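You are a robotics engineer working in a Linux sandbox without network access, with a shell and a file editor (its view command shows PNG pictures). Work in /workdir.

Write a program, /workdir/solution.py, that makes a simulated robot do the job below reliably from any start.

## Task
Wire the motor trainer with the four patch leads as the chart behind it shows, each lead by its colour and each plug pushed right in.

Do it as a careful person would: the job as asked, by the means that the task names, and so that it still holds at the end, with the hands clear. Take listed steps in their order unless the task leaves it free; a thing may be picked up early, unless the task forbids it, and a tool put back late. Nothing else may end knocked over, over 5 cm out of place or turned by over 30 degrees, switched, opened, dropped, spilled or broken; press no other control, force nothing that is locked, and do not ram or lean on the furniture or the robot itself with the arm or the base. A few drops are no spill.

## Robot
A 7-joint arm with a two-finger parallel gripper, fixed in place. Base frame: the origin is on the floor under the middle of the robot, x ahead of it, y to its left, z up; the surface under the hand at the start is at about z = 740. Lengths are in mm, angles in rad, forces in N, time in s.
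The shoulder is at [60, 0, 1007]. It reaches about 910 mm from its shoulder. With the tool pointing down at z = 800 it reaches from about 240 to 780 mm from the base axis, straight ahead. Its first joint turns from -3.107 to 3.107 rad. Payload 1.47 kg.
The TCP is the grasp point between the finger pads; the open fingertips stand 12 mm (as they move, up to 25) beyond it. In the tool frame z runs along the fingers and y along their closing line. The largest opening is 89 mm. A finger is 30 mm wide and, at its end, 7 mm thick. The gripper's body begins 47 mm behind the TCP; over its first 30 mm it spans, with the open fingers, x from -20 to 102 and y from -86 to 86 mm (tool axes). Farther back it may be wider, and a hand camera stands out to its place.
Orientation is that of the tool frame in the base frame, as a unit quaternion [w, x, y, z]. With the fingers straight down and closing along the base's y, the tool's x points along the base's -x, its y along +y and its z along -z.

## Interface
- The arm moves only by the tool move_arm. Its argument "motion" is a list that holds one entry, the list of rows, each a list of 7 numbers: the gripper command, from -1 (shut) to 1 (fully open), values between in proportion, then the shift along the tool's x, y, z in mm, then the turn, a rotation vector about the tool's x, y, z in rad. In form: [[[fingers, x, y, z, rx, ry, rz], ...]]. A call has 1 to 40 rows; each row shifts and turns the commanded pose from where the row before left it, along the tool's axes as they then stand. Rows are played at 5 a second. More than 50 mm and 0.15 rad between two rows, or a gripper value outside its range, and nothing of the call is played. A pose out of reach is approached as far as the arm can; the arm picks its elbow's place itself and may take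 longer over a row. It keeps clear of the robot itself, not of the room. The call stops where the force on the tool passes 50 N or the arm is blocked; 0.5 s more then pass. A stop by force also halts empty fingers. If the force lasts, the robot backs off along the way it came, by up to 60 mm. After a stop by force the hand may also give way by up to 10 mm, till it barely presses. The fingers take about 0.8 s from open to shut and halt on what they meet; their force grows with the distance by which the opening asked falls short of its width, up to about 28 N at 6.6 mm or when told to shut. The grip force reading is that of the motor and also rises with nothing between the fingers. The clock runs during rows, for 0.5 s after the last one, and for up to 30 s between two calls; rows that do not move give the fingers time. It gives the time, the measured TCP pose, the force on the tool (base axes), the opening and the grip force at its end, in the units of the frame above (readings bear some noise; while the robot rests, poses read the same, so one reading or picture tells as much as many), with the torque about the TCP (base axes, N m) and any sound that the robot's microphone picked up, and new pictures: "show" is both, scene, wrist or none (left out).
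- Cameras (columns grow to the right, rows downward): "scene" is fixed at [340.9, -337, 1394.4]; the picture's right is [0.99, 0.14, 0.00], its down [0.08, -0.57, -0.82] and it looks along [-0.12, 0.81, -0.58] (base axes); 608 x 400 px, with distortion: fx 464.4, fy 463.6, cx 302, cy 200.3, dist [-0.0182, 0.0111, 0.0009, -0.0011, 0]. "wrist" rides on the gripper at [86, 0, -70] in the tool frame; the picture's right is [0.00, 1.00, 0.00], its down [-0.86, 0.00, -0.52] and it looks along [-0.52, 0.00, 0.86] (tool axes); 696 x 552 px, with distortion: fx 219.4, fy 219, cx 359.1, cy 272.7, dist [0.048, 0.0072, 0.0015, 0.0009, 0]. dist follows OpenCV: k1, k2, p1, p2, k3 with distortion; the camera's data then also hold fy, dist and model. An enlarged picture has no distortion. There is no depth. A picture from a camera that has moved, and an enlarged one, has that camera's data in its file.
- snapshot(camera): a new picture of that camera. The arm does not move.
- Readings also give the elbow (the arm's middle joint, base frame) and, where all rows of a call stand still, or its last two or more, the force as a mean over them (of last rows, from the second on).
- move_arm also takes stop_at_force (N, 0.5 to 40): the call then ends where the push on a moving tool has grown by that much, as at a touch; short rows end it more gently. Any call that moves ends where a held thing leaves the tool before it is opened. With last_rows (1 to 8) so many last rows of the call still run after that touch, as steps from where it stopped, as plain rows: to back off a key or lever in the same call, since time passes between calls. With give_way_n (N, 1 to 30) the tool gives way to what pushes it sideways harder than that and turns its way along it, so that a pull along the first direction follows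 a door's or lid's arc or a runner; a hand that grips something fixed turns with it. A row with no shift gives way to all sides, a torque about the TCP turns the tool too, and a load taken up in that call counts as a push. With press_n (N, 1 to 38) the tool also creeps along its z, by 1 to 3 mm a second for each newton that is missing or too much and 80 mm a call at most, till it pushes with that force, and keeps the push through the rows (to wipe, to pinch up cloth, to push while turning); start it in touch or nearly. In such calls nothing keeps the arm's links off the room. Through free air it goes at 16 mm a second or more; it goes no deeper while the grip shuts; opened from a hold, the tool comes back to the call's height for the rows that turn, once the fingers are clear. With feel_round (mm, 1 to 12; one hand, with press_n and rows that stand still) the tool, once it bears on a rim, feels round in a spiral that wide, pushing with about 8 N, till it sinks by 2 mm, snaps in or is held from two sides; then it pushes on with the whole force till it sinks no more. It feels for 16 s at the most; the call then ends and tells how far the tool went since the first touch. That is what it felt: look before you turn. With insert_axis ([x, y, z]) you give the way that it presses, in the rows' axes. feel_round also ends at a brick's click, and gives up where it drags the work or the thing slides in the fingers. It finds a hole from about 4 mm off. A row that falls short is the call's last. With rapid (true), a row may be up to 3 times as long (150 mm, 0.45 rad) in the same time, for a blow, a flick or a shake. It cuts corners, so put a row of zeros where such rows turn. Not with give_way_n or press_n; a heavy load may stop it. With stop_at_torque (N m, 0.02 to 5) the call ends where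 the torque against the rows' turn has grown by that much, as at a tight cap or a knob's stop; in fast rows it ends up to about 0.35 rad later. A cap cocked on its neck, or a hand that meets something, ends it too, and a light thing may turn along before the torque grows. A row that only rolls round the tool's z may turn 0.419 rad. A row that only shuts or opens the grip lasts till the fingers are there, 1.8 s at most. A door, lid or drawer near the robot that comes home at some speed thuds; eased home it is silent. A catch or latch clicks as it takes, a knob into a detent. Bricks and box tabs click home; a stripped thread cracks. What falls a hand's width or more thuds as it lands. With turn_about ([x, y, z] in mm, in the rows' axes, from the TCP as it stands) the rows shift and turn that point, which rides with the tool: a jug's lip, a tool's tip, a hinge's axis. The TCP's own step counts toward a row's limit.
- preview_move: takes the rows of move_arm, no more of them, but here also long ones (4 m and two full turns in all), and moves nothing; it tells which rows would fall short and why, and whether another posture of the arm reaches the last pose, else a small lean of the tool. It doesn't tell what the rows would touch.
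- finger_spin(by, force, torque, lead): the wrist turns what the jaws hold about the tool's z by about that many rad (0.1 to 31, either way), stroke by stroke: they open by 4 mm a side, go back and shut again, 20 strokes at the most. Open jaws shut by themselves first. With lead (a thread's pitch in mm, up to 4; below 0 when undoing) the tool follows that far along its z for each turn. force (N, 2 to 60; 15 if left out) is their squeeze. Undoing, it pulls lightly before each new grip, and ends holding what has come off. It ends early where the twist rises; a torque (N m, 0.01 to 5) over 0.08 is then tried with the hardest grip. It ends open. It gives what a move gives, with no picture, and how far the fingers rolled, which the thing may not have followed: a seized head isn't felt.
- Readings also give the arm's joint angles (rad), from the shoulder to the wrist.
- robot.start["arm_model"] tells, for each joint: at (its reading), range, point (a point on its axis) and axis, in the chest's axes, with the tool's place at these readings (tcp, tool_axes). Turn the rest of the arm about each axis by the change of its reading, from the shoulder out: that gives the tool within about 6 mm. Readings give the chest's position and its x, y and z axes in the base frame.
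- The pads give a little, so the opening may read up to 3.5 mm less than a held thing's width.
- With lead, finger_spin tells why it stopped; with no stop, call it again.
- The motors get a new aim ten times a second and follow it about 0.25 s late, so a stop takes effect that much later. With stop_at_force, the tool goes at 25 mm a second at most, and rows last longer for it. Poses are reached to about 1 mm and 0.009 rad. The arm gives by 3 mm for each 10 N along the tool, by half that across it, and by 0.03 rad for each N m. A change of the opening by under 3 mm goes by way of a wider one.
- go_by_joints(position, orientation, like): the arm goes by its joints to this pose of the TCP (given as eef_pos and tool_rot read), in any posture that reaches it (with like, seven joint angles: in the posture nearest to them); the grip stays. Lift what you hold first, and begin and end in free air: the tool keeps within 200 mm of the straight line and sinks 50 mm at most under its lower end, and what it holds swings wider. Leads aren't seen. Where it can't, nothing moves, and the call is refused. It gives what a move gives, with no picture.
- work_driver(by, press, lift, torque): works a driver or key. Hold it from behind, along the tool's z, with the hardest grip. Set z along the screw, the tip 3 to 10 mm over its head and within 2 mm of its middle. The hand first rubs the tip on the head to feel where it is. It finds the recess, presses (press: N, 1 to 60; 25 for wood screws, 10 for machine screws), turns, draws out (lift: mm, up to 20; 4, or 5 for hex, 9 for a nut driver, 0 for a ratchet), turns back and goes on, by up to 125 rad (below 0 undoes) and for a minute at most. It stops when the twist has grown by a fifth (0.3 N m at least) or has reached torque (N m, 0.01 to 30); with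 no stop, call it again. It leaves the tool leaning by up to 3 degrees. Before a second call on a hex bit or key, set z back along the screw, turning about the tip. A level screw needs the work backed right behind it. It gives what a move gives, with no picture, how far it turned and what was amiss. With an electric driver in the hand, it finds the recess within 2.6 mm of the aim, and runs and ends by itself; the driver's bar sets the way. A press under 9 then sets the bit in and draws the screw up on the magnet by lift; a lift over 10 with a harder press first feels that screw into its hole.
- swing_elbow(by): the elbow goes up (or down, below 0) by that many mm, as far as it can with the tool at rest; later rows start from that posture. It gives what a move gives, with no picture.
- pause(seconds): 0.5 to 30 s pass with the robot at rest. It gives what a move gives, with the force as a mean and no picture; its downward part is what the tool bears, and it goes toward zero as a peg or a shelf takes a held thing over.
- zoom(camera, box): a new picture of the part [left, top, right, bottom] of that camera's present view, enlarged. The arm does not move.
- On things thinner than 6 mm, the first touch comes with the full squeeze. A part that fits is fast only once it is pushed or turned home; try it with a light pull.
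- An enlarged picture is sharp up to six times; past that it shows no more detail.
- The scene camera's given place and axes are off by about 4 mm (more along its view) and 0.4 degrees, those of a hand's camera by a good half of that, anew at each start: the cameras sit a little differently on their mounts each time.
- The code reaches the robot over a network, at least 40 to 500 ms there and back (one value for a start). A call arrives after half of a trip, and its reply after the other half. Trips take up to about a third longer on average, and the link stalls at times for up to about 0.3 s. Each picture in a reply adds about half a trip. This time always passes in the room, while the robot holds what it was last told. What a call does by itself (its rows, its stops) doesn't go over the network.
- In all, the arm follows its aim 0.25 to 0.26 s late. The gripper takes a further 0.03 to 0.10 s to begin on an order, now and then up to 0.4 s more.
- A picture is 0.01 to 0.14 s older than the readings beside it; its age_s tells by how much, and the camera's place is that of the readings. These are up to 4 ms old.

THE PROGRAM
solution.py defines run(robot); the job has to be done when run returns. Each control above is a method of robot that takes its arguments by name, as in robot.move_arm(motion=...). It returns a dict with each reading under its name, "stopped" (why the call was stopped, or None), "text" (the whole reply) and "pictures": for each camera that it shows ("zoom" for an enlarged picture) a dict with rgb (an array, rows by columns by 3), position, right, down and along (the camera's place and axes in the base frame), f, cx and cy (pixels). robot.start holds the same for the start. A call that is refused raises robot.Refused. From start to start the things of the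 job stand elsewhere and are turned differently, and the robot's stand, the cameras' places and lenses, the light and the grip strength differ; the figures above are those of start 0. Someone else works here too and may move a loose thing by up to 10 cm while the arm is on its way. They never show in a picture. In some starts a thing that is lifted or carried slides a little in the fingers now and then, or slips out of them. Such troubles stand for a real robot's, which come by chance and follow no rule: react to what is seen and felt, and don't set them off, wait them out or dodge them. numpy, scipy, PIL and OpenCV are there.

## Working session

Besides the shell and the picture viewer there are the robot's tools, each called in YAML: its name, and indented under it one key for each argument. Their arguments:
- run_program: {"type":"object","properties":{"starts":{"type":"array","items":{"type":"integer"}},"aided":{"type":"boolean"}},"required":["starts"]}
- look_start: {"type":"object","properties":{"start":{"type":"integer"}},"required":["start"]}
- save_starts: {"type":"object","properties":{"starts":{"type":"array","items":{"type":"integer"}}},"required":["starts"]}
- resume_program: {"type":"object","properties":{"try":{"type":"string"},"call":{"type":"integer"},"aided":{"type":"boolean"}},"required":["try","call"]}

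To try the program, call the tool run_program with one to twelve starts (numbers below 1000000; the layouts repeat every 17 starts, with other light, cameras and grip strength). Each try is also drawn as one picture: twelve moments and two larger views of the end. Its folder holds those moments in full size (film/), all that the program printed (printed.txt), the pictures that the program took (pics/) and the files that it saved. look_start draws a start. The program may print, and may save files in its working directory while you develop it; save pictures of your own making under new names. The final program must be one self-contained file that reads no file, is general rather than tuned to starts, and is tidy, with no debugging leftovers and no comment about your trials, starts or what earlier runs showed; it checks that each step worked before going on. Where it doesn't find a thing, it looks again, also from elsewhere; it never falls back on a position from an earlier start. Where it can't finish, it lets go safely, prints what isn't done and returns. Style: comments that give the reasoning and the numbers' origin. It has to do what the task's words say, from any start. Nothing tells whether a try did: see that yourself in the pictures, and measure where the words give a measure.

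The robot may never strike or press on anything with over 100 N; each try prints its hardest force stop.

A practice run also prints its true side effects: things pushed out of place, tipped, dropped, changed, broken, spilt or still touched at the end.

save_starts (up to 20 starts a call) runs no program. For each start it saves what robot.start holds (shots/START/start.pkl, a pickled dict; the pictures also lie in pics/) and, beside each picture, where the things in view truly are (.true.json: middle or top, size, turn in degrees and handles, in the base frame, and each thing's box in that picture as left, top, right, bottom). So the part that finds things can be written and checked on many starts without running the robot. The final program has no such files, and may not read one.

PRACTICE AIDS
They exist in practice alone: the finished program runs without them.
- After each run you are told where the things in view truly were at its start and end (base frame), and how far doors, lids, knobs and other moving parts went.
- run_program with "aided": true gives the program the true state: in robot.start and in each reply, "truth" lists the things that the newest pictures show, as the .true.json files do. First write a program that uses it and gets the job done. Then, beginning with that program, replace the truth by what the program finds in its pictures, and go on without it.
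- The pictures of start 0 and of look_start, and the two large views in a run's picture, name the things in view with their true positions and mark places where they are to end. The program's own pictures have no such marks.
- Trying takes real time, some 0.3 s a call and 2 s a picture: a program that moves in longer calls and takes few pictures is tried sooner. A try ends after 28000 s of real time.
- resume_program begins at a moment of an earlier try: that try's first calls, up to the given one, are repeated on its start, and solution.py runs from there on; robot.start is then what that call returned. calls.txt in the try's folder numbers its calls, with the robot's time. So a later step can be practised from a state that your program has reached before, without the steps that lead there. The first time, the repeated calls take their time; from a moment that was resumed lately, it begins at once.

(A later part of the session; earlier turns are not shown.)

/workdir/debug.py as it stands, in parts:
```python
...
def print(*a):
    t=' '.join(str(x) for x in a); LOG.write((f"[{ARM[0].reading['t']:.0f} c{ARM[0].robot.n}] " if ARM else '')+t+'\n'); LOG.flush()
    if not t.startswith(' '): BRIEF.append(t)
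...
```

run_program:
  starts: [100,101,102,103,104,105,106,107,108]

```text
start 100: the program ran to its end; ended at 729 s after 294 calls; force stops 0; side effects: none; picture: runs/026_start100/film.png
truly, at the start (base frame, mm): red patch lead middle [255.0, 238.0, 743.0]; red patch plug middle [280.0, 347.0, 746.0], turned -37.0 degrees; red patch plug middle [352.0, 292.0, 746.0], turned -36.0 degrees; black patch lead middle [85.0, 410.0, 743.0]; black patch plug middle [111.0, 517.0, 746.0], turned -38.0 degrees; black patch plug middle [182.0, 462.0, 746.0], turned -38.0 degrees; yellow patch lead middle [440.0, 145.0, 743.0]; yellow patch plug middle [467.0, 252.0, 746.0], turned -38.0 degrees; yellow patch plug middle [538.0, 196.0, 746.0], turned -38.0 degrees; blue patch lead middle [317.0, 296.0, 743.0]; blue patch plug middle [355.0, 400.0, 746.0], turned -44.0 degrees; blue patch plug middle [420.0, 338.0, 746.0], turned -44.0 degrees; blue fuse middle [63.0, 658.0, 762.0], turned -45.0 degrees; processor module middle [-12.0, 635.0, 761.0], turned -45.0 degrees; terminal plug middle [112.0, 708.0, 765.0], turned -45.0 degrees; red fuse middle [25.0, 696.0, 762.0], turned -45.0 degrees
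truly, at the end (base frame, mm): red patch lead middle [218.0, 456.0, 769.0]; red patch plug middle [243.0, 569.0, 782.0], turned -45.0 degrees; red patch plug middle [332.0, 480.0, 782.0], turned -45.0 degrees; black patch lead middle [251.0, 424.0, 767.0]; black patch plug middle [275.0, 537.0, 782.0], turned -45.0 degrees; black patch plug middle [364.0, 449.0, 782.0], turned -45.0 degrees; yellow patch lead middle [393.0, 287.0, 771.0]; yellow patch plug middle [399.0, 413.0, 782.0], turned -45.0 degrees; yellow patch plug middle [519.0, 293.0, 782.0], turned -45.0 degrees; blue patch lead middle [389.0, 283.0, 766.0]; blue patch plug middle [431.0, 381.0, 782.0], turned -45.0 degrees; blue patch plug middle [487.0, 325.0, 782.0], turned -45.0 degrees; wiring chart middle [519.0, 621.0, 915.0], turned -45.0 degrees
truly, parts that move: brown kit box inner wall turns from 90 (shut) to 0 (open) degrees: -0 at the start, -0 to -0 on the way, -0 at the end
All four leads are plugged in as the chart shows.

start 101: the program ran to its end; ended at 583 s after 260 calls; force stops 0; side effects: none; picture: runs/026_start101/film.png
truly, at the start (base frame, mm): red patch lead middle [364.0, 268.0, 746.0]; red patch plug middle [474.0, 295.0, 746.0], turned -97.0 degrees; red patch plug middle [453.0, 206.0, 746.0], turned -102.0 degrees; black patch lead middle [347.0, 260.0, 743.0]; black patch plug middle [429.0, 342.0, 746.0], turned -67.0 degrees; black patch plug middle [453.0, 254.0, 746.0], turned -67.0 degrees; yellow patch lead middle [365.0, -161.0, 743.0]; yellow patch plug middle [457.0, -99.0, 746.0], turned -80.0 degrees; yellow patch plug middle [472.0, -187.0, 746.0], turned -80.0 degrees; blue patch lead middle [323.0, 97.0, 743.0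]; blue patch plug middle [429.0, 131.0, 746.0], turned -96.0 degrees; blue patch plug middle [419.0, 41.0, 746.0], turned -96.0 degrees; wiring chart middle [749.0, 93.0, 915.0], turned -90.0 degrees; blue fuse middle [460.0, 471.0, 762.0], turned -90.0 degrees
truly, at the end (base frame, mm): red patch lead middle [429.0, 208.0, 767.0]; red patch plug middle [524.0, 280.0, 782.0], turned -90.0 degrees; red patch plug middle [524.0, 155.0, 782.0], turned -90.0 degrees; black patch lead middle [429.0, 185.0, 769.0]; black patch plug middle [524.0, 235.0, 782.0], turned -90.0 degrees; black patch plug middle [524.0, 110.0, 782.0], turned -90.0 degrees; yellow patch lead middle [431.0, -25.0, 771.0]; yellow patch plug middle [524.0, 60.0, 782.0], turned -90.0 degrees; yellow patch plug middle [524.0, -110.0, 782.0], turned -90.0 degrees; blue patch lead middle [425.0, -25.0, 766.0]; blue patch plug middle [524.0, 15.0, 782.0], turned -90.0 degrees; blue patch plug middle [524.0, -65.0, 782.0], turned -90.0 degrees; wiring chart middle [749.0, 93.0, 915.0], turned -90.0 degrees
truly, parts that move: brown kit box inner wall turns from 90 (shut) to 0 (open) degrees: -0 at the start, -0 to -0 on the way, -0 at the end
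All four leads are plugged in as the chart shows.

start 102: the program ran to its end; ended at 537 s after 235 calls; force stops 0; side effects: none; picture: runs/026_start102/film.png
truly, at the start (base frame, mm): red patch lead middle [241.0, 325.0, 744.0]; red patch plug middle [275.0, 430.0, 746.0], turned -42.0 degrees; red patch plug middle [342.0, 370.0, 746.0], turned -42.0 degrees; black patch lead middle [159.0, 420.0, 743.0]; black patch plug middle [148.0, 530.0, 746.0], turned -18.0 degrees; black patch plug middle [233.0, 502.0, 746.0], turned -18.0 degrees; yellow patch lead middle [427.0, 168.0, 743.0]; yellow patch plug middle [398.0, 275.0, 746.0], turned -9.0 degrees; yellow patch plug middle [487.0, 261.0, 746.0], turned -9.0 degrees; blue patch lead middle [281.0, 317.0, 743.0]; blue patch plug middle [314.0, 423.0, 746.0], turned -42.0 degrees; blue patch plug middle [382.0, 363.0, 746.0], turned -42.0 degrees; wiring chart middle [504.0, 628.0, 915.0], turned -46.0 degrees; servo carton middle [559.0, 132.0, 750.0], turned -41.0 degrees; jumper wire carton middle [626.0, 199.0, 748.0], turned -48.0 degrees; pocket multimeter middle [488.0, 61.0, 748.0], turned 43.0 degrees
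truly, at the end (base frame, mm): red patch lead middle [183.0, 491.0, 769.0]; red patch plug middle [208.0, 604.0, 782.0], turned -45.0 degrees; red patch plug middle [296.0, 516.0, 782.0], turned -45.0 degrees; black patch lead middle [214.0, 461.0, 766.0]; black patch plug middle [240.0, 572.0, 782.0], turned -45.0 degrees; black patch plug middle [328.0, 484.0, 782.0], turned -45.0 degrees; yellow patch lead middle [359.0, 323.0, 769.0]; yellow patch plug middle [364.0, 449.0, 782.0], turned -45.0 degrees; yellow patch plug middle [484.0, 328.0, 782.0], turned -45.0 degrees; blue patch lead middle [355.0, 317.0, 766.0]; blue patch plug middle [395.0, 417.0, 782.0], turned -45.0 degrees; blue patch plug middle [452.0, 360.0, 782.0], turned -44.0 degrees; wiring chart middle [504.0, 628.0, 915.0], turned -46.0 degrees
truly, parts that move: brown kit box inner wall turns from 90 (shut) to 0 (open) degrees: -0 at the start, -0 to -0 on the way, -0 at the end
All four leads are plugged in as the chart shows.

start 103: the program ran to its end; ended at 532 s after 236 calls; force stops 0; side effects: none; picture: runs/026_start103/film.png
truly, at the start (base frame, mm): red patch lead middle [253.0, 418.0, 744.0]; red patch plug middle [288.0, 516.0, 746.0], turned -45.0 degrees; red patch plug middle [356.0, 466.0, 746.0], turned -43.0 degrees; black patch lead middle [175.0, 464.0, 745.0]; black patch plug middle [166.0, 578.0, 746.0], turned -20.0 degrees; black patch plug middle [248.0, 541.0, 746.0], turned -18.0 degrees; yellow patch lead middle [311.0, 233.0, 743.0]; yellow patch plug middle [361.0, 332.0, 746.0], turned -51.0 degrees; yellow patch plug middle [418.0, 262.0, 746.0], turned -51.0 degrees; blue patch lead middle [252.0, 335.0, 744.0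]; blue patch plug middle [283.0, 442.0, 746.0], turned -39.0 degrees; blue patch plug middle [350.0, 382.0, 746.0], turned -41.0 degrees; pocket multimeter middle [559.0, 61.0, 748.0], turned 43.0 degrees; servo carton middle [629.0, 132.0, 750.0], turned -41.0 degrees; jumper wire carton middle [696.0, 199.0, 748.0], turned -48.0 degrees; brown kit box inner wall middle [708.0, 60.0, 741.0], turned to -0.0 degrees (shut 90.0, open 0.0)
truly, at the end (base frame, mm): red patch lead middle [254.0, 491.0, 767.0]; red patch plug middle [279.0, 604.0, 782.0], turned -45.0 degrees; red patch plug middle [367.0, 516.0, 782.0], turned -45.0 degrees; black patch lead middle [286.0, 459.0, 769.0]; black patch plug middle [311.0, 572.0, 782.0], turned -45.0 degrees; black patch plug middle [399.0, 484.0, 782.0], turned -45.0 degrees; yellow patch lead middle [429.0, 323.0, 768.0]; yellow patch plug middle [434.0, 449.0, 782.0], turned -45.0 degrees; yellow patch plug middle [555.0, 329.0, 782.0], turned -45.0 degrees; blue patch lead middle [423.0, 318.0, 769.0]; blue patch plug middle [466.0, 416.0, 782.0], turned -45.0 degrees; blue patch plug middle [522.0, 360.0, 782.0], turned -45.0 degrees; wiring chart middle [578.0, 631.0, 915.0], turned -46.0 degrees
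truly, parts that move: brown kit box inner wall turns from 90 (shut) to 0 (open) degrees: -0 at the start, -0 to -0 on the way, -0 at the end
All four leads are plugged in as the chart shows.

start 104: the program ran to its end; ended at 801 s after 306 calls; force stops 0; side effects: none; picture: runs/026_start104/film.png
truly, at the start (base frame, mm): red patch lead middle [288.0, 392.0, 743.0]; red patch plug middle [340.0, 490.0, 746.0], turned -52.0 degrees; red patch plug middle [395.0, 418.0, 746.0], turned -52.0 degrees; black patch lead middle [142.0, 454.0, 743.0]; black patch plug middle [114.0, 561.0, 746.0], turned -10.0 degrees; black patch plug middle [203.0, 547.0, 746.0], turned -9.0 degrees; yellow patch lead middle [441.0, 213.0, 743.0]; yellow patch plug middle [418.0, 321.0, 746.0], turned -12.0 degrees; yellow patch plug middle [506.0, 302.0, 746.0], turned -12.0 degrees; blue patch lead middle [345.0, 394.0, 744.0]; blue patch plug middle [398.0, 492.0, 746.0], turned -52.0 degrees; blue patch plug middle [453.0, 420.0, 746.0], turned -52.0 degrees
truly, at the end (base frame, mm): red patch lead middle [254.0, 562.0, 769.0]; red patch plug middle [279.0, 675.0, 782.0], turned -45.0 degrees; red patch plug middle [367.0, 587.0, 782.0], turned -45.0 degrees; black patch lead middle [285.0, 531.0, 766.0]; black patch plug middle [310.0, 643.0, 782.0], turned -45.0 degrees; black patch plug middle [399.0, 555.0, 782.0], turned -45.0 degrees; yellow patch lead middle [429.0, 393.0, 771.0]; yellow patch plug middle [434.0, 519.0, 782.0], turned -45.0 degrees; yellow patch plug middle [555.0, 399.0, 782.0], turned -45.0 degrees; blue patch lead middle [423.0, 391.0, 766.0]; blue patch plug middle [466.0, 488.0, 782.0], turned -45.0 degrees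; blue patch plug middle [523.0, 431.0, 782.0], turned -45.0 degrees; wiring chart middle [574.0, 694.0, 915.0], turned -45.0 degrees
truly, parts that move: brown kit box inner wall turns from 90 (shut) to 0 (open) degrees: -0 at the start, -0 to -0 on the way, -0 at the end
All four leads are plugged in as the chart shows.

start 105: the program ran to its end; ended at 667 s after 254 calls; force stops 0; side effects: none; picture: runs/026_start105/film.png
truly, at the start (base frame, mm): red patch lead middle [389.0, 161.0, 743.0]; red patch plug middle [490.0, 205.0, 746.0], turned -91.0 degrees; red patch plug middle [489.0, 115.0, 746.0], turned -91.0 degrees; black patch lead middle [343.0, 384.0, 743.0]; black patch plug middle [453.0, 371.0, 746.0], turned -121.0 degrees; black patch plug middle [407.0, 294.0, 746.0], turned -121.0 degrees; yellow patch lead middle [237.0, 12.0, 741.0]; yellow patch plug middle [346.0, 32.0, 746.0], turned -104.0 degrees; yellow patch plug middle [324.0, -55.0, 746.0], turned -104.0 degrees; blue patch lead middle [379.0, -69.0, 743.0]; blue patch plug middle [448.0, 12.0, 746.0], turned -67.0 degrees; blue patch plug middle [483.0, -71.0, 746.0], turned -67.0 degrees; wiring chart middle [755.0, 107.0, 915.0], turned -89.0 degrees; blue fuse middle [460.0, 471.0, 762.0], turned -90.0 degrees
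truly, at the end (base frame, mm): red patch lead middle [427.0, 217.0, 767.0]; red patch plug middle [524.0, 280.0, 782.0], turned -90.0 degrees; red patch plug middle [524.0, 155.0, 782.0], turned -90.0 degrees; black patch lead middle [427.0, 173.0, 769.0]; black patch plug middle [525.0, 235.0, 782.0], turned -90.0 degrees; black patch plug middle [524.0, 110.0, 782.0], turned -90.0 degrees; yellow patch lead middle [431.0, -25.0, 771.0]; yellow patch plug middle [524.0, 60.0, 782.0], turned -90.0 degrees; yellow patch plug middle [524.0, -110.0, 782.0], turned -90.0 degrees; blue patch lead middle [431.0, -27.0, 769.0]; blue patch plug middle [524.0, 15.0, 782.0], turned -90.0 degrees; blue patch plug middle [524.0, -65.0, 782.0], turned -90.0 degrees; wiring chart middle [755.0, 107.0, 915.0], turned -89.0 degrees
truly, parts that move: brown kit box inner wall turns from 90 (shut) to 0 (open) degrees: -0 at the start, -0 to -0 on the way, -0 at the end
All four leads are plugged in as the chart shows.

start 106: the program ran to its end; ended at 612 s after 256 calls; force stops 0; side effects: none; picture: runs/026_start106/film.png
truly, at the start (base frame, mm): red patch lead middle [265.0, 476.0, 743.0]; red patch plug middle [307.0, 578.0, 746.0], turned -46.0 degrees; red patch plug middle [369.0, 513.0, 746.0], turned -46.0 degrees; black patch lead middle [180.0, 441.0, 743.0]; black patch plug middle [225.0, 542.0, 746.0], turned -48.0 degrees; black patch plug middle [286.0, 475.0, 746.0], turned -48.0 degrees; yellow patch lead middle [497.0, 209.0, 743.0]; yellow patch plug middle [588.0, 271.0, 746.0], turned -80.0 degrees; yellow patch plug middle [604.0, 182.0, 746.0], turned -80.0 degrees; blue patch lead middle [419.0, 304.0, 743.0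]; blue patch plug middle [447.0, 411.0, 746.0], turned -39.0 degrees; blue patch plug middle [517.0, 355.0, 746.0], turned -39.0 degrees; blue fuse middle [169.0, 694.0, 762.0], turned -45.0 degrees; processor module middle [94.0, 670.0, 761.0], turned -45.0 degrees
truly, at the end (base frame, mm): red patch lead middle [325.0, 491.0, 767.0]; red patch plug middle [349.0, 604.0, 782.0], turned -45.0 degrees; red patch plug middle [438.0, 516.0, 782.0], turned -45.0 degrees; black patch lead middle [356.0, 459.0, 769.0]; black patch plug middle [381.0, 572.0, 782.0], turned -45.0 degrees; black patch plug middle [470.0, 484.0, 782.0], turned -45.0 degrees; yellow patch lead middle [500.0, 323.0, 771.0]; yellow patch plug middle [505.0, 449.0, 782.0], turned -45.0 degrees; yellow patch plug middle [625.0, 328.0, 782.0], turned -45.0 degrees; blue patch lead middle [495.0, 318.0, 766.0]; blue patch plug middle [537.0, 417.0, 782.0], turned -45.0 degrees; blue patch plug middle [593.0, 360.0, 782.0], turned -45.0 degrees; wiring chart middle [653.0, 621.0, 915.0], turned -46.0 degrees
truly, parts that move: brown kit box inner wall turns from 90 (shut) to 0 (open) degrees: -0 at the start, -0 to -0 on the way, -0 at the end
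All four leads are plugged in as the chart shows.

start 107: the program ran to its end; ended at 566 s after 253 calls; force stops 0; side effects: none; picture: runs/026_start107/film.png
truly, at the start (base frame, mm): red patch lead middle [276.0, 383.0, 743.0]; red patch plug middle [276.0, 494.0, 746.0], turned -24.0 degrees; red patch plug middle [358.0, 457.0, 746.0], turned -24.0 degrees; black patch lead middle [160.0, 488.0, 743.0]; black patch plug middle [171.0, 598.0, 746.0], turned -30.0 degrees; black patch plug middle [249.0, 553.0, 746.0], turned -30.0 degrees; yellow patch lead middle [496.0, 196.0, 743.0]; yellow patch plug middle [496.0, 306.0, 746.0], turned -24.0 degrees; yellow patch plug middle [578.0, 269.0, 746.0], turned -24.0 degrees; blue patch lead middle [400.0, 340.0, 743.0]; blue patch plug middle [437.0, 444.0, 746.0], turned -44.0 degrees; blue patch plug middle [502.0, 382.0, 746.0], turned -44.0 degrees; pocket multimeter middle [594.0, 96.0, 748.0], turned 43.0 degrees
truly, at the end (base frame, mm): red patch lead middle [299.0, 520.0, 767.0]; red patch plug middle [314.0, 639.0, 782.0], turned -45.0 degrees; red patch plug middle [402.0, 551.0, 782.0], turned -45.0 degrees; black patch lead middle [313.0, 505.0, 769.0]; black patch plug middle [346.0, 608.0, 782.0], turned -45.0 degrees; black patch plug middle [434.0, 519.0, 782.0], turned -45.0 degrees; yellow patch lead middle [465.0, 358.0, 769.0]; yellow patch plug middle [470.0, 484.0, 782.0], turned -45.0 degrees; yellow patch plug middle [590.0, 364.0, 782.0], turned -45.0 degrees; blue patch lead middle [459.0, 354.0, 767.0]; blue patch plug middle [501.0, 452.0, 782.0], turned -45.0 degrees; blue patch plug middle [558.0, 395.0, 782.0], turned -44.0 degrees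; wiring chart middle [557.0, 720.0, 915.0], turned -46.0 degrees
truly, parts that move: brown kit box inner wall turns from 90 (shut) to 0 (open) degrees: -0 at the start, -0 to -0 on the way, -0 at the end
All four leads are plugged in as the chart shows.

start 108: the program ran to its end; ended at 541 s after 234 calls; force stops 0; side effects: none; picture: runs/026_start108/film.png
truly, at the start (base frame, mm): red patch lead middle [296.0, 385.0, 744.0]; red patch plug middle [338.0, 490.0, 746.0], turned -46.0 degrees; red patch plug middle [406.0, 409.0, 746.0], turned -52.0 degrees; black patch lead middle [185.0, 512.0, 743.0]; black patch plug middle [167.0, 621.0, 746.0], turned -15.0 degrees; black patch plug middle [254.0, 598.0, 746.0], turned -15.0 degrees; yellow patch lead middle [491.0, 215.0, 743.0]; yellow patch plug middle [468.0, 323.0, 746.0], turned -12.0 degrees; yellow patch plug middle [556.0, 305.0, 746.0], turned -12.0 degrees; blue patch lead middle [374.0, 351.0, 743.0]; blue patch plug middle [376.0, 462.0, 746.0], turned -28.0 degrees; blue patch plug middle [458.0, 422.0, 746.0], turned -23.0 degrees
truly, at the end (base frame, mm): red patch lead middle [265.0, 554.0, 768.0]; red patch plug middle [279.0, 675.0, 782.0], turned -45.0 degrees; red patch plug middle [367.0, 586.0, 782.0], turned -45.0 degrees; black patch lead middle [278.0, 540.0, 769.0]; black patch plug middle [311.0, 643.0, 782.0], turned -45.0 degrees; black patch plug middle [399.0, 555.0, 782.0], turned -45.0 degrees; yellow patch lead middle [430.0, 394.0, 768.0]; yellow patch plug middle [434.0, 519.0, 782.0], turned -45.0 degrees; yellow patch plug middle [555.0, 399.0, 782.0], turned -45.0 degrees; blue patch lead middle [428.0, 387.0, 765.0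]; blue patch plug middle [466.0, 488.0, 782.0], turned -45.0 degrees; blue patch plug middle [523.0, 431.0, 782.0], turned -45.0 degrees; wiring chart middle [574.0, 694.0, 915.0], turned -45.0 degrees
truly, parts that move: brown kit box inner wall turns from 90 (shut) to 0 (open) degrees: -0 at the start, -0 to -0 on the way, -0 at the end
All four leads are plugged in as the chart shows.
```

View /workdir/runs/026_start104/film.png

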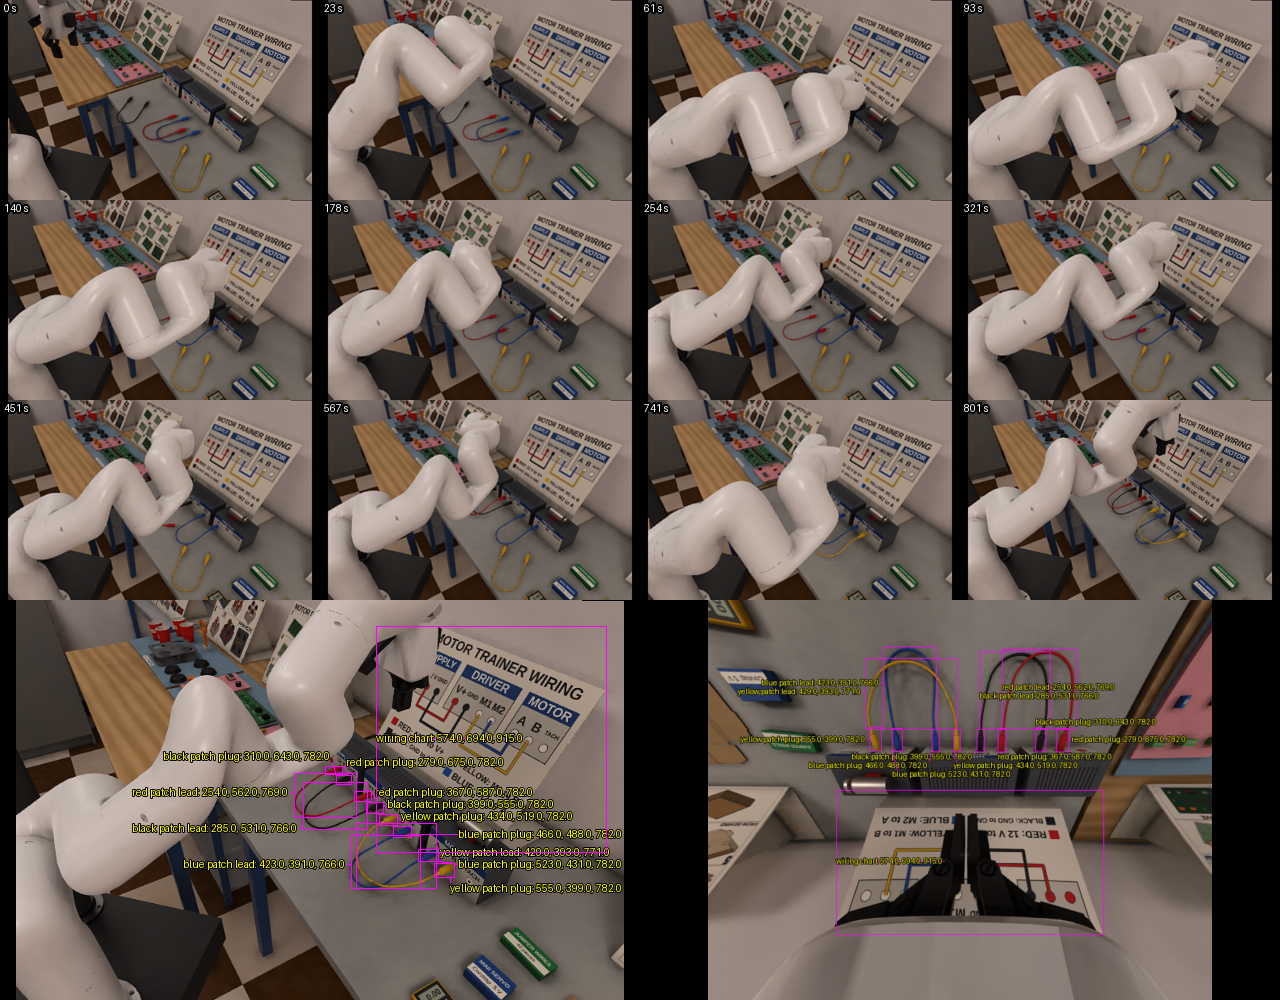

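```bash
cd /workdir; ls runs/026_start104 runs/026_start104/film; tail -4 runs/026_start104/calls.txt | cut -c1-250; for r in runs/026_*; do echo $r $(grep -ci snap $r/calls.txt) $(grep -ci thud $r/calls.txt) $(cat $r/printed.txt); done
```

```text
runs/026_start104:
calls.txt
film
film.png
pics
printed.txt
solution.py

runs/026_start104/film:
00_0s.png
01_23s.png
02_61s.png
03_93s.png
04_140s.png
05_178s.png
06_254s.png
07_321s.png
08_451s.png
09_567s.png
10_741s.png
11_801s.png
303 788.0 s move_arm
304 790.4 s move_arm
305 793.0 s move_arm
306 801.1 s move_arm
runs/026_start100 0 0 All four leads are plugged in as the chart shows.
runs/026_start101 0 0 All four leads are plugged in as the chart shows.
runs/026_start102 0 0 All four leads are plugged in as the chart shows.
runs/026_start103 0 0 All four leads are plugged in as the chart shows.
runs/026_start104 0 0 All four leads are plugged in as the chart shows.
runs/026_start105 0 0 All four leads are plugged in as the chart shows.
runs/026_start106 0 0 All four leads are plugged in as the chart shows.
runs/026_start107 0 0 All four leads are plugged in as the chart shows.
runs/026_start108 0 0 All four leads are plugged in as the chart shows.
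```

run_program:
  starts: [109,110,111,112,113,114,115,116]

```text
start 109: the program ran to its end; ended at 688 s after 309 calls; force stops 0; side effects: none; picture: runs/027_start109/film.png
truly, at the start (base frame, mm): red patch lead middle [275.0, 452.0, 744.0]; red patch plug middle [276.0, 563.0, 746.0], turned -24.0 degrees; red patch plug middle [356.0, 524.0, 746.0], turned -24.0 degrees; black patch lead middle [75.0, 582.0, 743.0]; black patch plug middle [168.0, 642.0, 746.0], turned -81.0 degrees; black patch plug middle [182.0, 553.0, 746.0], turned -81.0 degrees; yellow patch lead middle [367.0, 323.0, 744.0]; yellow patch plug middle [379.0, 430.0, 746.0], turned -34.0 degrees; yellow patch plug middle [466.0, 384.0, 746.0], turned -36.0 degrees; blue patch lead middle [316.0, 388.0, 743.0]; blue patch plug middle [379.0, 479.0, 746.0], turned -60.0 degrees; blue patch plug middle [423.0, 405.0, 746.0], turned -53.0 degrees; wiring chart middle [574.0, 694.0, 915.0], turned -45.0 degrees
truly, at the end (base frame, mm): red patch lead middle [255.0, 563.0, 764.0]; red patch plug middle [279.0, 675.0, 782.0], turned -45.0 degrees; red patch plug middle [367.0, 586.0, 782.0], turned -45.0 degrees; black patch lead middle [286.0, 530.0, 768.0]; black patch plug middle [311.0, 643.0, 782.0], turned -45.0 degrees; black patch plug middle [399.0, 555.0, 782.0], turned -45.0 degrees; yellow patch lead middle [429.0, 394.0, 769.0]; yellow patch plug middle [434.0, 519.0, 782.0], turned -45.0 degrees; yellow patch plug middle [554.0, 399.0, 782.0], turned -45.0 degrees; blue patch lead middle [425.0, 388.0, 767.0]; blue patch plug middle [466.0, 487.0, 782.0], turned -45.0 degrees; blue patch plug middle [523.0, 431.0, 782.0], turned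 -45.0 degrees; wiring chart middle [574.0, 694.0, 915.0], turned -45.0 degrees
truly, parts that move: brown kit box inner wall turns from 90 (shut) to 0 (open) degrees: -0 at the start, -0 to -0 on the way, -0 at the end
All four leads are plugged in as the chart shows.

start 110: the program ran to its end; ended at 635 s after 260 calls; force stops 0; side effects: none; picture: runs/027_start110/film.png
truly, at the start (base frame, mm): red patch lead middle [203.0, 377.0, 743.0]; red patch plug middle [269.0, 465.0, 746.0], turned -61.0 degrees; red patch plug middle [313.0, 386.0, 746.0], turned -61.0 degrees; black patch lead middle [99.0, 489.0, 743.0]; black patch plug middle [147.0, 588.0, 746.0], turned -50.0 degrees; black patch plug middle [205.0, 519.0, 746.0], turned -50.0 degrees; yellow patch lead middle [233.0, 191.0, 742.0]; yellow patch plug middle [318.0, 262.0, 746.0], turned -74.0 degrees; yellow patch plug middle [343.0, 175.0, 746.0], turned -74.0 degrees; blue patch lead middle [322.0, 240.0, 743.0]; blue patch plug middle [344.0, 348.0, 746.0], turned -36.0 degrees; blue patch plug middle [417.0, 295.0, 746.0], turned -36.0 degrees; processor module middle [-12.0, 635.0, 761.0], turned -45.0 degrees; blue fuse middle [63.0, 658.0, 762.0], turned -45.0 degrees
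truly, at the end (base frame, mm): red patch lead middle [228.0, 449.0, 767.0]; red patch plug middle [243.0, 569.0, 782.0], turned -45.0 degrees; red patch plug middle [332.0, 480.0, 782.0], turned -45.0 degrees; black patch lead middle [243.0, 434.0, 769.0]; black patch plug middle [275.0, 537.0, 782.0], turned -45.0 degrees; black patch plug middle [363.0, 449.0, 782.0], turned -45.0 degrees; yellow patch lead middle [393.0, 287.0, 771.0]; yellow patch plug middle [399.0, 413.0, 782.0], turned -45.0 degrees; yellow patch plug middle [519.0, 293.0, 782.0], turned -45.0 degrees; blue patch lead middle [389.0, 283.0, 766.0]; blue patch plug middle [431.0, 381.0, 782.0], turned -45.0 degrees; blue patch plug middle [487.0, 325.0, 782.0], turned -45.0 degrees; wiring chart middle [608.0, 529.0, 915.0], turned -45.0 degrees
truly, parts that move: brown kit box inner wall turns from 90 (shut) to 0 (open) degrees: -0 at the start, -0 to -0 on the way, -0 at the end
All four leads are plugged in as the chart shows.

start 111: the program ran to its end; ended at 687 s after 311 calls; force stops 0; side effects: none; picture: runs/027_start111/film.png
truly, at the start (base frame, mm): red patch lead middle [262.0, 408.0, 743.0]; red patch plug middle [288.0, 514.0, 746.0], turned -38.0 degrees; red patch plug middle [361.0, 461.0, 746.0], turned -40.0 degrees; black patch lead middle [153.0, 531.0, 743.0]; black patch plug middle [203.0, 629.0, 746.0], turned -51.0 degrees; black patch plug middle [260.0, 560.0, 746.0], turned -51.0 degrees; yellow patch lead middle [399.0, 252.0, 743.0]; yellow patch plug middle [429.0, 358.0, 746.0], turned -40.0 degrees; yellow patch plug middle [498.0, 301.0, 746.0], turned -40.0 degrees; blue patch lead middle [287.0, 396.0, 744.0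]; blue patch plug middle [328.0, 498.0, 746.0], turned -45.0 degrees; blue patch plug middle [391.0, 434.0, 746.0], turned -46.0 degrees; wiring chart middle [503.0, 694.0, 915.0], turned -45.0 degrees
truly, at the end (base frame, mm): red patch lead middle [183.0, 562.0, 769.0]; red patch plug middle [208.0, 675.0, 782.0], turned -45.0 degrees; red patch plug middle [296.0, 586.0, 782.0], turned -45.0 degrees; black patch lead middle [212.0, 536.0, 762.0]; black patch plug middle [240.0, 643.0, 782.0], turned -45.0 degrees; black patch plug middle [328.0, 555.0, 782.0], turned -45.0 degrees; yellow patch lead middle [358.0, 394.0, 768.0]; yellow patch plug middle [364.0, 519.0, 782.0], turned -45.0 degrees; yellow patch plug middle [484.0, 399.0, 782.0], turned -45.0 degrees; blue patch lead middle [353.0, 389.0, 769.0]; blue patch plug middle [395.0, 488.0, 782.0], turned -45.0 degrees; blue patch plug middle [452.0, 431.0, 782.0], turned -45.0 degrees; wiring chart middle [503.0, 694.0, 915.0], turned -45.0 degrees
truly, parts that move: brown kit box inner wall turns from 90 (shut) to 0 (open) degrees: -0 at the start, -0 to -0 on the way, -0 at the end
All four leads are plugged in as the chart shows.

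start 112: the program ran to its end; ended at 613 s after 267 calls; force stops 0; side effects: none; picture: runs/027_start112/film.png
truly, at the start (base frame, mm): red patch lead middle [277.0, 208.0, 744.0]; red patch plug middle [305.0, 315.0, 746.0], turned -38.0 degrees; red patch plug middle [376.0, 260.0, 746.0], turned -39.0 degrees; black patch lead middle [170.0, 277.0, 743.0]; black patch plug middle [184.0, 387.0, 746.0], turned -31.0 degrees; black patch plug middle [261.0, 340.0, 746.0], turned -31.0 degrees; yellow patch lead middle [493.0, 72.0, 743.0]; yellow patch plug middle [511.0, 181.0, 746.0], turned -33.0 degrees; yellow patch plug middle [587.0, 132.0, 746.0], turned -33.0 degrees; blue patch lead middle [332.0, 216.0, 743.0]; blue patch plug middle [371.0, 320.0, 746.0], turned -45.0 degrees; blue patch plug middle [435.0, 256.0, 746.0], turned -45.0 degrees; pocket multimeter middle [559.0, -10.0, 748.0], turned 43.0 degrees; servo carton middle [629.0, 61.0, 750.0], turned -41.0 degrees
truly, at the end (base frame, mm): red patch lead middle [254.0, 420.0, 768.0]; red patch plug middle [279.0, 533.0, 782.0], turned -45.0 degrees; red patch plug middle [367.0, 445.0, 782.0], turned -45.0 degrees; black patch lead middle [286.0, 388.0, 770.0]; black patch plug middle [311.0, 502.0, 782.0], turned -45.0 degrees; black patch plug middle [399.0, 413.0, 782.0], turned -45.0 degrees; yellow patch lead middle [429.0, 252.0, 771.0]; yellow patch plug middle [434.0, 378.0, 782.0], turned -45.0 degrees; yellow patch plug middle [555.0, 258.0, 782.0], turned -45.0 degrees; blue patch lead middle [424.0, 248.0, 766.0]; blue patch plug middle [466.0, 346.0, 782.0], turned -45.0 degrees; blue patch plug middle [523.0, 289.0, 782.0], turned -45.0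 degrees; wiring chart middle [568.0, 560.0, 915.0], turned -45.0 degrees
truly, parts that move: brown kit box inner wall turns from 90 (shut) to 0 (open) degrees: -0 at the start, -0 to -0 on the way, -0 at the end
All four leads are plugged in as the chart shows.

start 113: the program ran to its end; ended at 567 s after 230 calls; force stops 0; side effects: none; picture: runs/027_start113/film.png
truly, at the start (base frame, mm): red patch lead middle [297.0, 368.0, 743.0]; red patch plug middle [375.0, 453.0, 746.0], turned -73.0 degrees; red patch plug middle [401.0, 367.0, 746.0], turned -73.0 degrees; black patch lead middle [187.0, 337.0, 743.0]; black patch plug middle [266.0, 414.0, 746.0], turned -70.0 degrees; black patch plug middle [297.0, 330.0, 746.0], turned -70.0 degrees; yellow patch lead middle [480.0, 136.0, 743.0]; yellow patch plug middle [531.0, 234.0, 746.0], turned -49.0 degrees; yellow patch plug middle [586.0, 165.0, 746.0], turned -50.0 degrees; blue patch lead middle [486.0, 156.0, 744.0]; blue patch plug middle [482.0, 262.0, 746.0], turned -28.0 degrees; blue patch plug middle [580.0, 229.0, 746.0], turned -30.0 degrees; processor module middle [94.0, 599.0, 761.0], turned -45.0 degrees; blue fuse middle [169.0, 623.0, 762.0], turned -45.0 degrees
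truly, at the end (base frame, mm): red patch lead middle [345.0, 409.0, 770.0]; red patch plug middle [350.0, 533.0, 782.0], turned -45.0 degrees; red patch plug middle [438.0, 445.0, 782.0], turned -45.0 degrees; black patch lead middle [351.0, 394.0, 770.0]; black patch plug middle [381.0, 502.0, 782.0], turned -45.0 degrees; black patch plug middle [470.0, 413.0, 782.0], turned -45.0 degrees; yellow patch lead middle [500.0, 252.0, 769.0]; yellow patch plug middle [505.0, 378.0, 782.0], turned -45.0 degrees; yellow patch plug middle [625.0, 258.0, 782.0], turned -45.0 degrees; blue patch lead middle [495.0, 248.0, 767.0]; blue patch plug middle [537.0, 346.0, 782.0], turned -45.0 degrees; blue patch plug middle [594.0, 289.0, 782.0], turned -45.0 degrees; wiring chart middle [645.0, 553.0, 915.0], turned -45.0 degrees
truly, parts that move: brown kit box inner wall turns from 90 (shut) to 0 (open) degrees: -0 at the start, -0 to -0 on the way, -0 at the end
black lead: something lies under the fingertips
All four leads are plugged in as the chart shows.

start 114: the program ran to its end; ended at 618 s after 265 calls; force stops 0; side effects: none; picture: runs/027_start114/film.png
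truly, at the start (base frame, mm): red patch lead middle [265.0, 311.0, 744.0]; red patch plug middle [308.0, 413.0, 746.0], turned -47.0 degrees; red patch plug middle [369.0, 347.0, 746.0], turned -47.0 degrees; black patch lead middle [48.0, 427.0, 743.0]; black patch plug middle [99.0, 525.0, 746.0], turned -52.0 degrees; black patch plug middle [155.0, 454.0, 746.0], turned -52.0 degrees; yellow patch lead middle [413.0, 122.0, 743.0]; yellow patch plug middle [448.0, 227.0, 746.0], turned -42.0 degrees; yellow patch plug middle [514.0, 167.0, 746.0], turned -42.0 degrees; blue patch lead middle [304.0, 301.0, 743.0]; blue patch plug middle [343.0, 405.0, 746.0], turned -44.0 degrees; blue patch plug middle [407.0, 342.0, 746.0], turned -44.0 degrees; blue fuse middle [63.0, 658.0, 762.0], turned -45.0 degrees; processor module middle [-12.0, 635.0, 761.0], turned -45.0 degrees; terminal plug middle [112.0, 708.0, 765.0], turned -45.0 degrees; red fuse middle [25.0, 696.0, 762.0], turned -45.0 degrees
truly, at the end (base frame, mm): red patch lead middle [219.0, 456.0, 767.0]; red patch plug middle [243.0, 569.0, 782.0], turned -45.0 degrees; red patch plug middle [332.0, 480.0, 782.0], turned -45.0 degrees; black patch lead middle [250.0, 423.0, 769.0]; black patch plug middle [275.0, 537.0, 782.0], turned -45.0 degrees; black patch plug middle [364.0, 449.0, 782.0], turned -45.0 degrees; yellow patch lead middle [393.0, 288.0, 769.0]; yellow patch plug middle [399.0, 413.0, 782.0], turned -45.0 degrees; yellow patch plug middle [519.0, 293.0, 782.0], turned -45.0 degrees; blue patch lead middle [389.0, 283.0, 768.0]; blue patch plug middle [431.0, 381.0, 782.0], turned -45.0 degrees; blue patch plug middle [487.0, 325.0, 782.0], turned -45.0 degrees; wiring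 chart middle [538.0, 588.0, 915.0], turned -45.0 degrees
truly, parts that move: brown kit box inner wall turns from 90 (shut) to 0 (open) degrees: -0 at the start, -0 to -0 on the way, -0 at the end
All four leads are plugged in as the chart shows.

start 115: the program ran to its end; ended at 684 s after 284 calls; force stops 0; side effects: none; picture: runs/027_start115/film.png
truly, at the start (base frame, mm): red patch lead middle [298.0, 257.0, 744.0]; red patch plug middle [355.0, 351.0, 746.0], turned -55.0 degrees; red patch plug middle [406.0, 278.0, 746.0], turned -55.0 degrees; black patch lead middle [208.0, 395.0, 743.0]; black patch plug middle [249.0, 497.0, 746.0], turned -46.0 degrees; black patch plug middle [312.0, 433.0, 746.0], turned -46.0 degrees; yellow patch lead middle [361.0, 110.0, 743.0]; yellow patch plug middle [428.0, 198.0, 746.0], turned -61.0 degrees; yellow patch plug middle [472.0, 120.0, 746.0], turned -61.0 degrees; blue patch lead middle [245.0, 251.0, 743.0]; blue patch plug middle [292.0, 351.0, 746.0], turned -49.0 degrees; blue patch plug middle [351.0, 282.0, 746.0], turned -50.0 degrees; wiring chart middle [574.0, 553.0, 915.0], turned -45.0 degrees; blue fuse middle [98.0, 623.0, 762.0], turned -45.0 degrees
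truly, at the end (base frame, mm): red patch lead middle [255.0, 419.0, 765.0]; red patch plug middle [279.0, 533.0, 782.0], turned -44.0 degrees; red patch plug middle [367.0, 445.0, 782.0], turned -45.0 degrees; black patch lead middle [285.0, 390.0, 768.0]; black patch plug middle [311.0, 502.0, 782.0], turned -45.0 degrees; black patch plug middle [399.0, 413.0, 782.0], turned -45.0 degrees; yellow patch lead middle [429.0, 253.0, 768.0]; yellow patch plug middle [434.0, 378.0, 782.0], turned -45.0 degrees; yellow patch plug middle [554.0, 258.0, 782.0], turned -45.0 degrees; blue patch lead middle [424.0, 247.0, 769.0]; blue patch plug middle [466.0, 346.0, 782.0], turned -45.0 degrees; blue patch plug middle [523.0, 290.0, 782.0], turned -45.0 degrees; wiring chart middle [574.0, 553.0, 915.0], turned -45.0 degrees
truly, parts that move: brown kit box inner wall turns from 90 (shut) to 0 (open) degrees: -0 at the start, -0 to -0 on the way, -0 at the end
All four leads are plugged in as the chart shows.

start 116: the program ran to its end; ended at 650 s after 267 calls; force stops 0; side effects: none; picture: runs/027_start116/film.png
truly, at the start (base frame, mm): red patch lead middle [377.0, 186.0, 743.0]; red patch plug middle [471.0, 244.0, 746.0], turned -83.0 degrees; red patch plug middle [483.0, 155.0, 746.0], turned -83.0 degrees; black patch lead middle [258.0, 237.0, 742.0]; black patch plug middle [363.0, 271.0, 746.0], turned -96.0 degrees; black patch plug middle [354.0, 182.0, 746.0], turned -96.0 degrees; yellow patch lead middle [269.0, -175.0, 743.0]; yellow patch plug middle [369.0, -129.0, 746.0], turned -90.0 degrees; yellow patch plug middle [370.0, -219.0, 746.0], turned -90.0 degrees; blue patch lead middle [362.0, -92.0,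 745.0]; blue patch plug middle [472.0, -76.0, 746.0], turned -107.0 degrees; blue patch plug middle [447.0, -162.0, 746.0], turned -107.0 degrees; servo carton middle [438.0, -352.0, 750.0], turned -86.0 degrees; jumper wire carton middle [533.0, -352.0, 748.0], turned -93.0 degrees; pocket multimeter middle [338.0, -352.0, 748.0], turned -2.0 degrees; brown kit box inner wall middle [443.0, -458.0, 741.0], turned to -0.0 degrees (shut 90.0, open 0.0)
truly, at the end (base frame, mm): red patch lead middle [427.0, 167.0, 767.0]; red patch plug middle [524.0, 230.0, 782.0], turned -90.0 degrees; red patch plug middle [524.0, 105.0, 782.0], turned -90.0 degrees; black patch lead middle [427.0, 122.0, 769.0]; black patch plug middle [524.0, 185.0, 782.0], turned -90.0 degrees; black patch plug middle [524.0, 60.0, 782.0], turned -90.0 degrees; yellow patch lead middle [431.0, -76.0, 771.0]; yellow patch plug middle [524.0, 10.0, 782.0], turned -90.0 degrees; yellow patch plug middle [524.0, -160.0, 782.0], turned -90.0 degrees; blue patch lead middle [425.0, -78.0, 769.0]; blue patch plug middle [524.0, -35.0, 782.0], turned -90.0 degrees; blue patch plug middle [524.0, -115.0, 782.0], turned -90.0 degrees; wiring chart middle [752.0, 4.0, 915.0], turned -91.0 degrees
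truly, parts that move: brown kit box inner wall turns from 90 (shut) to 0 (open) degrees: -0 at the start, -0 to -0 on the way, -0 at the end
All four leads are plugged in as the chart shows.
```

```bash
cd /workdir && python - <<'E'
import numpy as np
# true end places: red, red, black, black, yellow, yellow, blue, blue
T={100:"243 569 332 480 275 537 364 449 399 413 519 293 431 381 487 325",
101:"524 280 524 155 524 235 524 110 524 60 524 -110 524 15 524 -65",
102:"208 604 296 516 240 572 328 484 364 449 484 328 395 417 452 360",
103:"279 604 367 516 311 572 399 484 434 449 555 329 466 416 522 360",
104:"279 675 367 587 310 643 399 555 434 519 555 399 466 488 523 431",
105:"524 280 524 155 525 235 524 110 524 60 524 -110 524 15 524 -65",
106:"349 604 438 516 381 572 470 484 505 449 625 328 537 417 593 360",
107:"314 639 402 551 346 608 434 519 470 484 590 364 501 452 558 395",
108:"279 675 367 586 311 643 399 555 434 519 555 399 466 488 523 431",
109:"279 675 367 586 311 643 399 555 434 519 554 399 466 487 523 431",
110:"243 569 332 480 275 537 363 449 399 413 519 293 431 381 487 325",
111:"208 675 296 586 240 643 328 555 364 519 484 399 395 488 452 431",
112:"279 533 367 445 311 502 399 413 434 378 555 258 466 346 523 289",
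113:"350 533 438 445 381 502 470 413 505 378 625 258 537 346 594 289",
114:"243 569 332 480 275 537 364 449 399 413 519 293 431 381 487 325",
115:"279 533 367 445 311 502 399 413 434 378 554 258 466 346 523 290",
116:"524 230 524 105 524 185 524 60 524 10 524 -160 524 -35 524 -115"}
X=np.array([-195,-70,-150,-25,25,195,70,150.])
for s,t in T.items():
    P=np.array(t.split(),float).reshape(8,2); a=np.radians(-90 if P[0,0]==524 else -45)
    al=P@[np.cos(a),np.sin(a)]-X; d=P@[-np.sin(a),np.cos(a)]
    print(s,'off socket',round(np.abs(al-np.median(al)).max(),1),'depth',round(np.median(d),1),'most proud',round(np.median(d)-d.min(),1))
E
cmp solution.py runs/027_start116/solution.py && echo same; grep -niE 'dbg|truth|trial|\bstarts\b|open\(|pickle|earlier|layout' solution.py; awk 'length>100' solution.py | wc -l; sed -n 1,56p solution.py
```

```text
100 off socket 0.5 depth 574.2 most proud 0.0
101 off socket 0.0 depth 524.0 most proud 0.0
102 off socket 0.5 depth 574.2 most proud 0.0
103 off socket 0.6 depth 624.4 most proud 0.7
104 off socket 0.5 depth 674.6 most proud 0.7
105 off socket 0.0 depth 524.0 most proud 0.0
106 off socket 0.3 depth 674.2 most proud 0.4
107 off socket 0.4 depth 673.9 most proud 0.0
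108 off socket 0.6 depth 674.6 most proud 0.7
109 off socket 0.4 depth 674.2 most proud 0.4
110 off socket 0.6 depth 574.2 most proud 0.0
111 off socket 0.7 depth 624.4 most proud 0.7
112 off socket 0.5 depth 574.2 most proud 0.0
113 off socket 0.6 depth 624.4 most proud 0.0
114 off socket 0.5 depth 574.2 most proud 0.0
115 off socket 0.5 depth 574.2 most proud 0.0
116 off socket 0.0 depth 524.0 most proud 0.0
same
0
"""Wire the motor trainer with its four patch leads, as the chart behind it shows.

The program finds the trainer, reads the chart and measures the sockets. Then it surveys the
leads in 3-D with the wrist camera and makes one move, in turn, so that each survey checks the
move before it and all plugs that are in already. A move takes a plug into its socket, where it
is pressed until it clicks, or lays it nearer, or draws it into the open by its cable. The job
ends when a survey shows all eight plugs right in.

Most lengths are in the bench frame (mm): x along the trainer's face, from the supply to the
motor; y into the face, so the leads lie at y < 0; z up from the bench top. A heading is the
direction of a plug's pin, or of the hand that holds it: 0 at the face, positive to the left.
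"""
from collections import Counter, defaultdict, namedtuple
from contextlib import suppress
from functools import lru_cache
from itertools import combinations, permutations

import cv2
import numpy as np
from scipy import ndimage
from scipy.optimize import least_squares, minimize
from scipy.sparse.csgraph import connected_components
from scipy.spatial import cKDTree
from scipy.spatial.transform import Rotation

UP = np.array([0.0, 0.0, 1.0])
BENCH_Z = 740.0                 # from the task's text; the wrist camera refines it

# The trainer's three boxes, measured by triangulation with the wrist camera.
BOXES = (("SUPPLY", -267, -123), ("DRIVER", -98, 98), ("MOTOR", 123, 267))
SOCKET_X = np.array([-240.0, -195, -150, -70, -25, 25, 70, 150, 195, 240])
SOCKET_NAMES = ("5 V", "12 V", "GND", "V+", "GND", "M1", "M2", "A", "B", "TACH")
SOCKET_PITCH = 45.0
SOCKET_Z = 42.0
BOX_HEIGHT = 90.0

# A plug along its axis, from the middle of its 30 x 12 x 12 mm body, measured likewise.
PIN_TIP, BODY_HALF, SLEEVE_END, PLUG_RADIUS = 33.0, 15.0, -28.0, 6.0
CABLE_LENGTH = 290.0
COLOURS = ("red", "yellow", "blue", "black")     # black last: the others' shadows mimic it

# The wrist camera in the tool frame, from the robot's data (columns: right, down, along).
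CAMERA_AT = np.array([86.0, 0.0, -70.0])
CAMERA_AXES = np.array([[0, 1, 0], [-0.8557, 0, -0.5175], [-0.5175, 0, 0.8557]]).T

OPENING = 21.0                  # to straddle a plug with 4.5 mm to spare on each side
TIGHT_OPENING = 18.0            # 3 mm to spare, where things lie close
CABLE_OPENING = 15.0            # a cable is 5 mm thick, and curved
SHUT = 2.0                      # an opening too narrow for a cable
MOST_ASKEW = 0.55               # rad: the closing pads still turn a plug by that much
GRIP_BACK = 6.0                 # behind the body's middle, so the fingers end short of the face


class Trouble(Exception):
    """A step did not work."""
```

View /workdir/runs/027_start113/film.png

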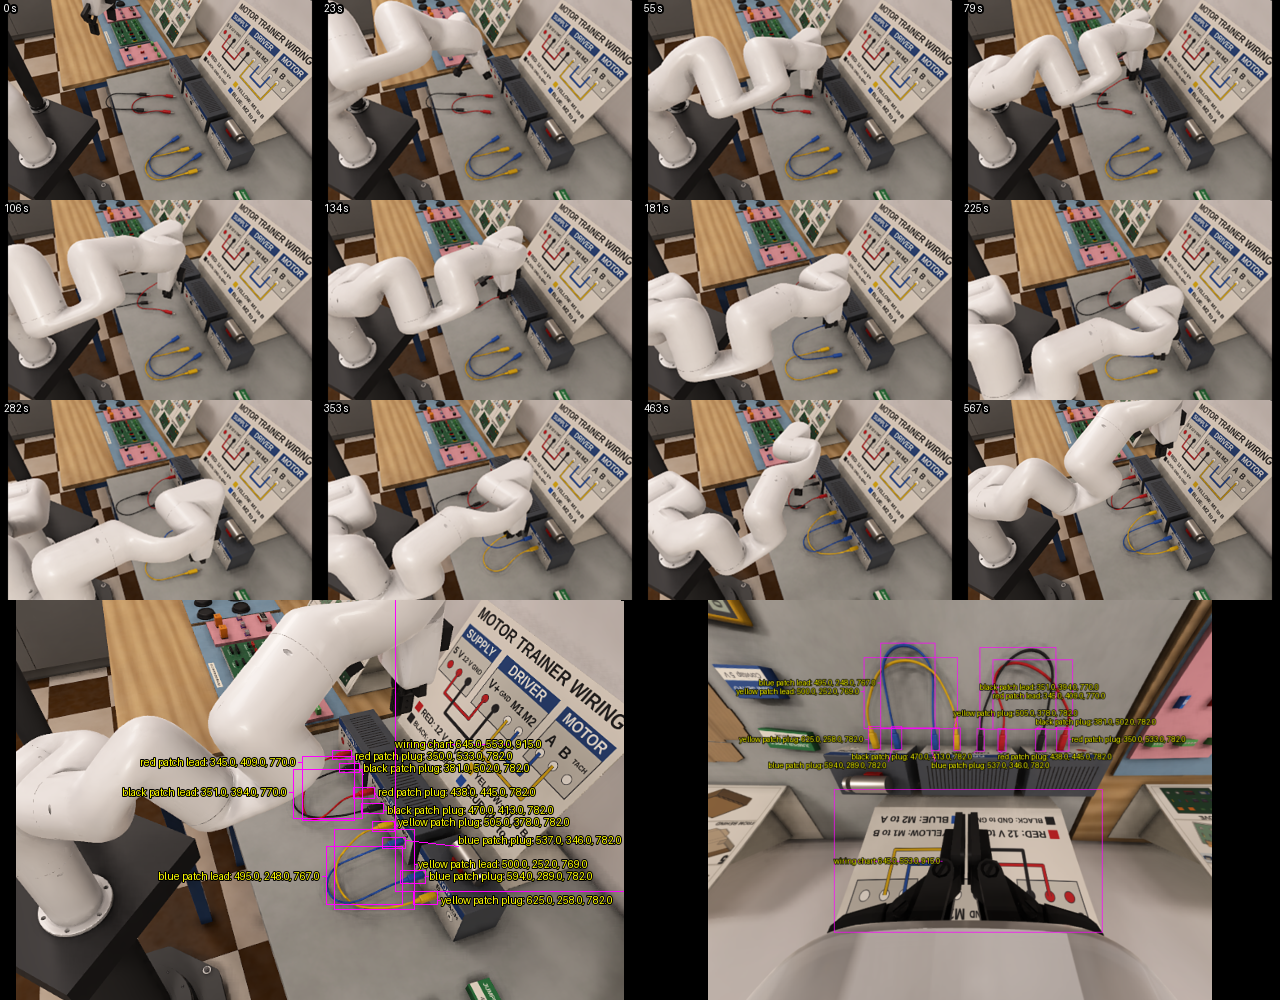

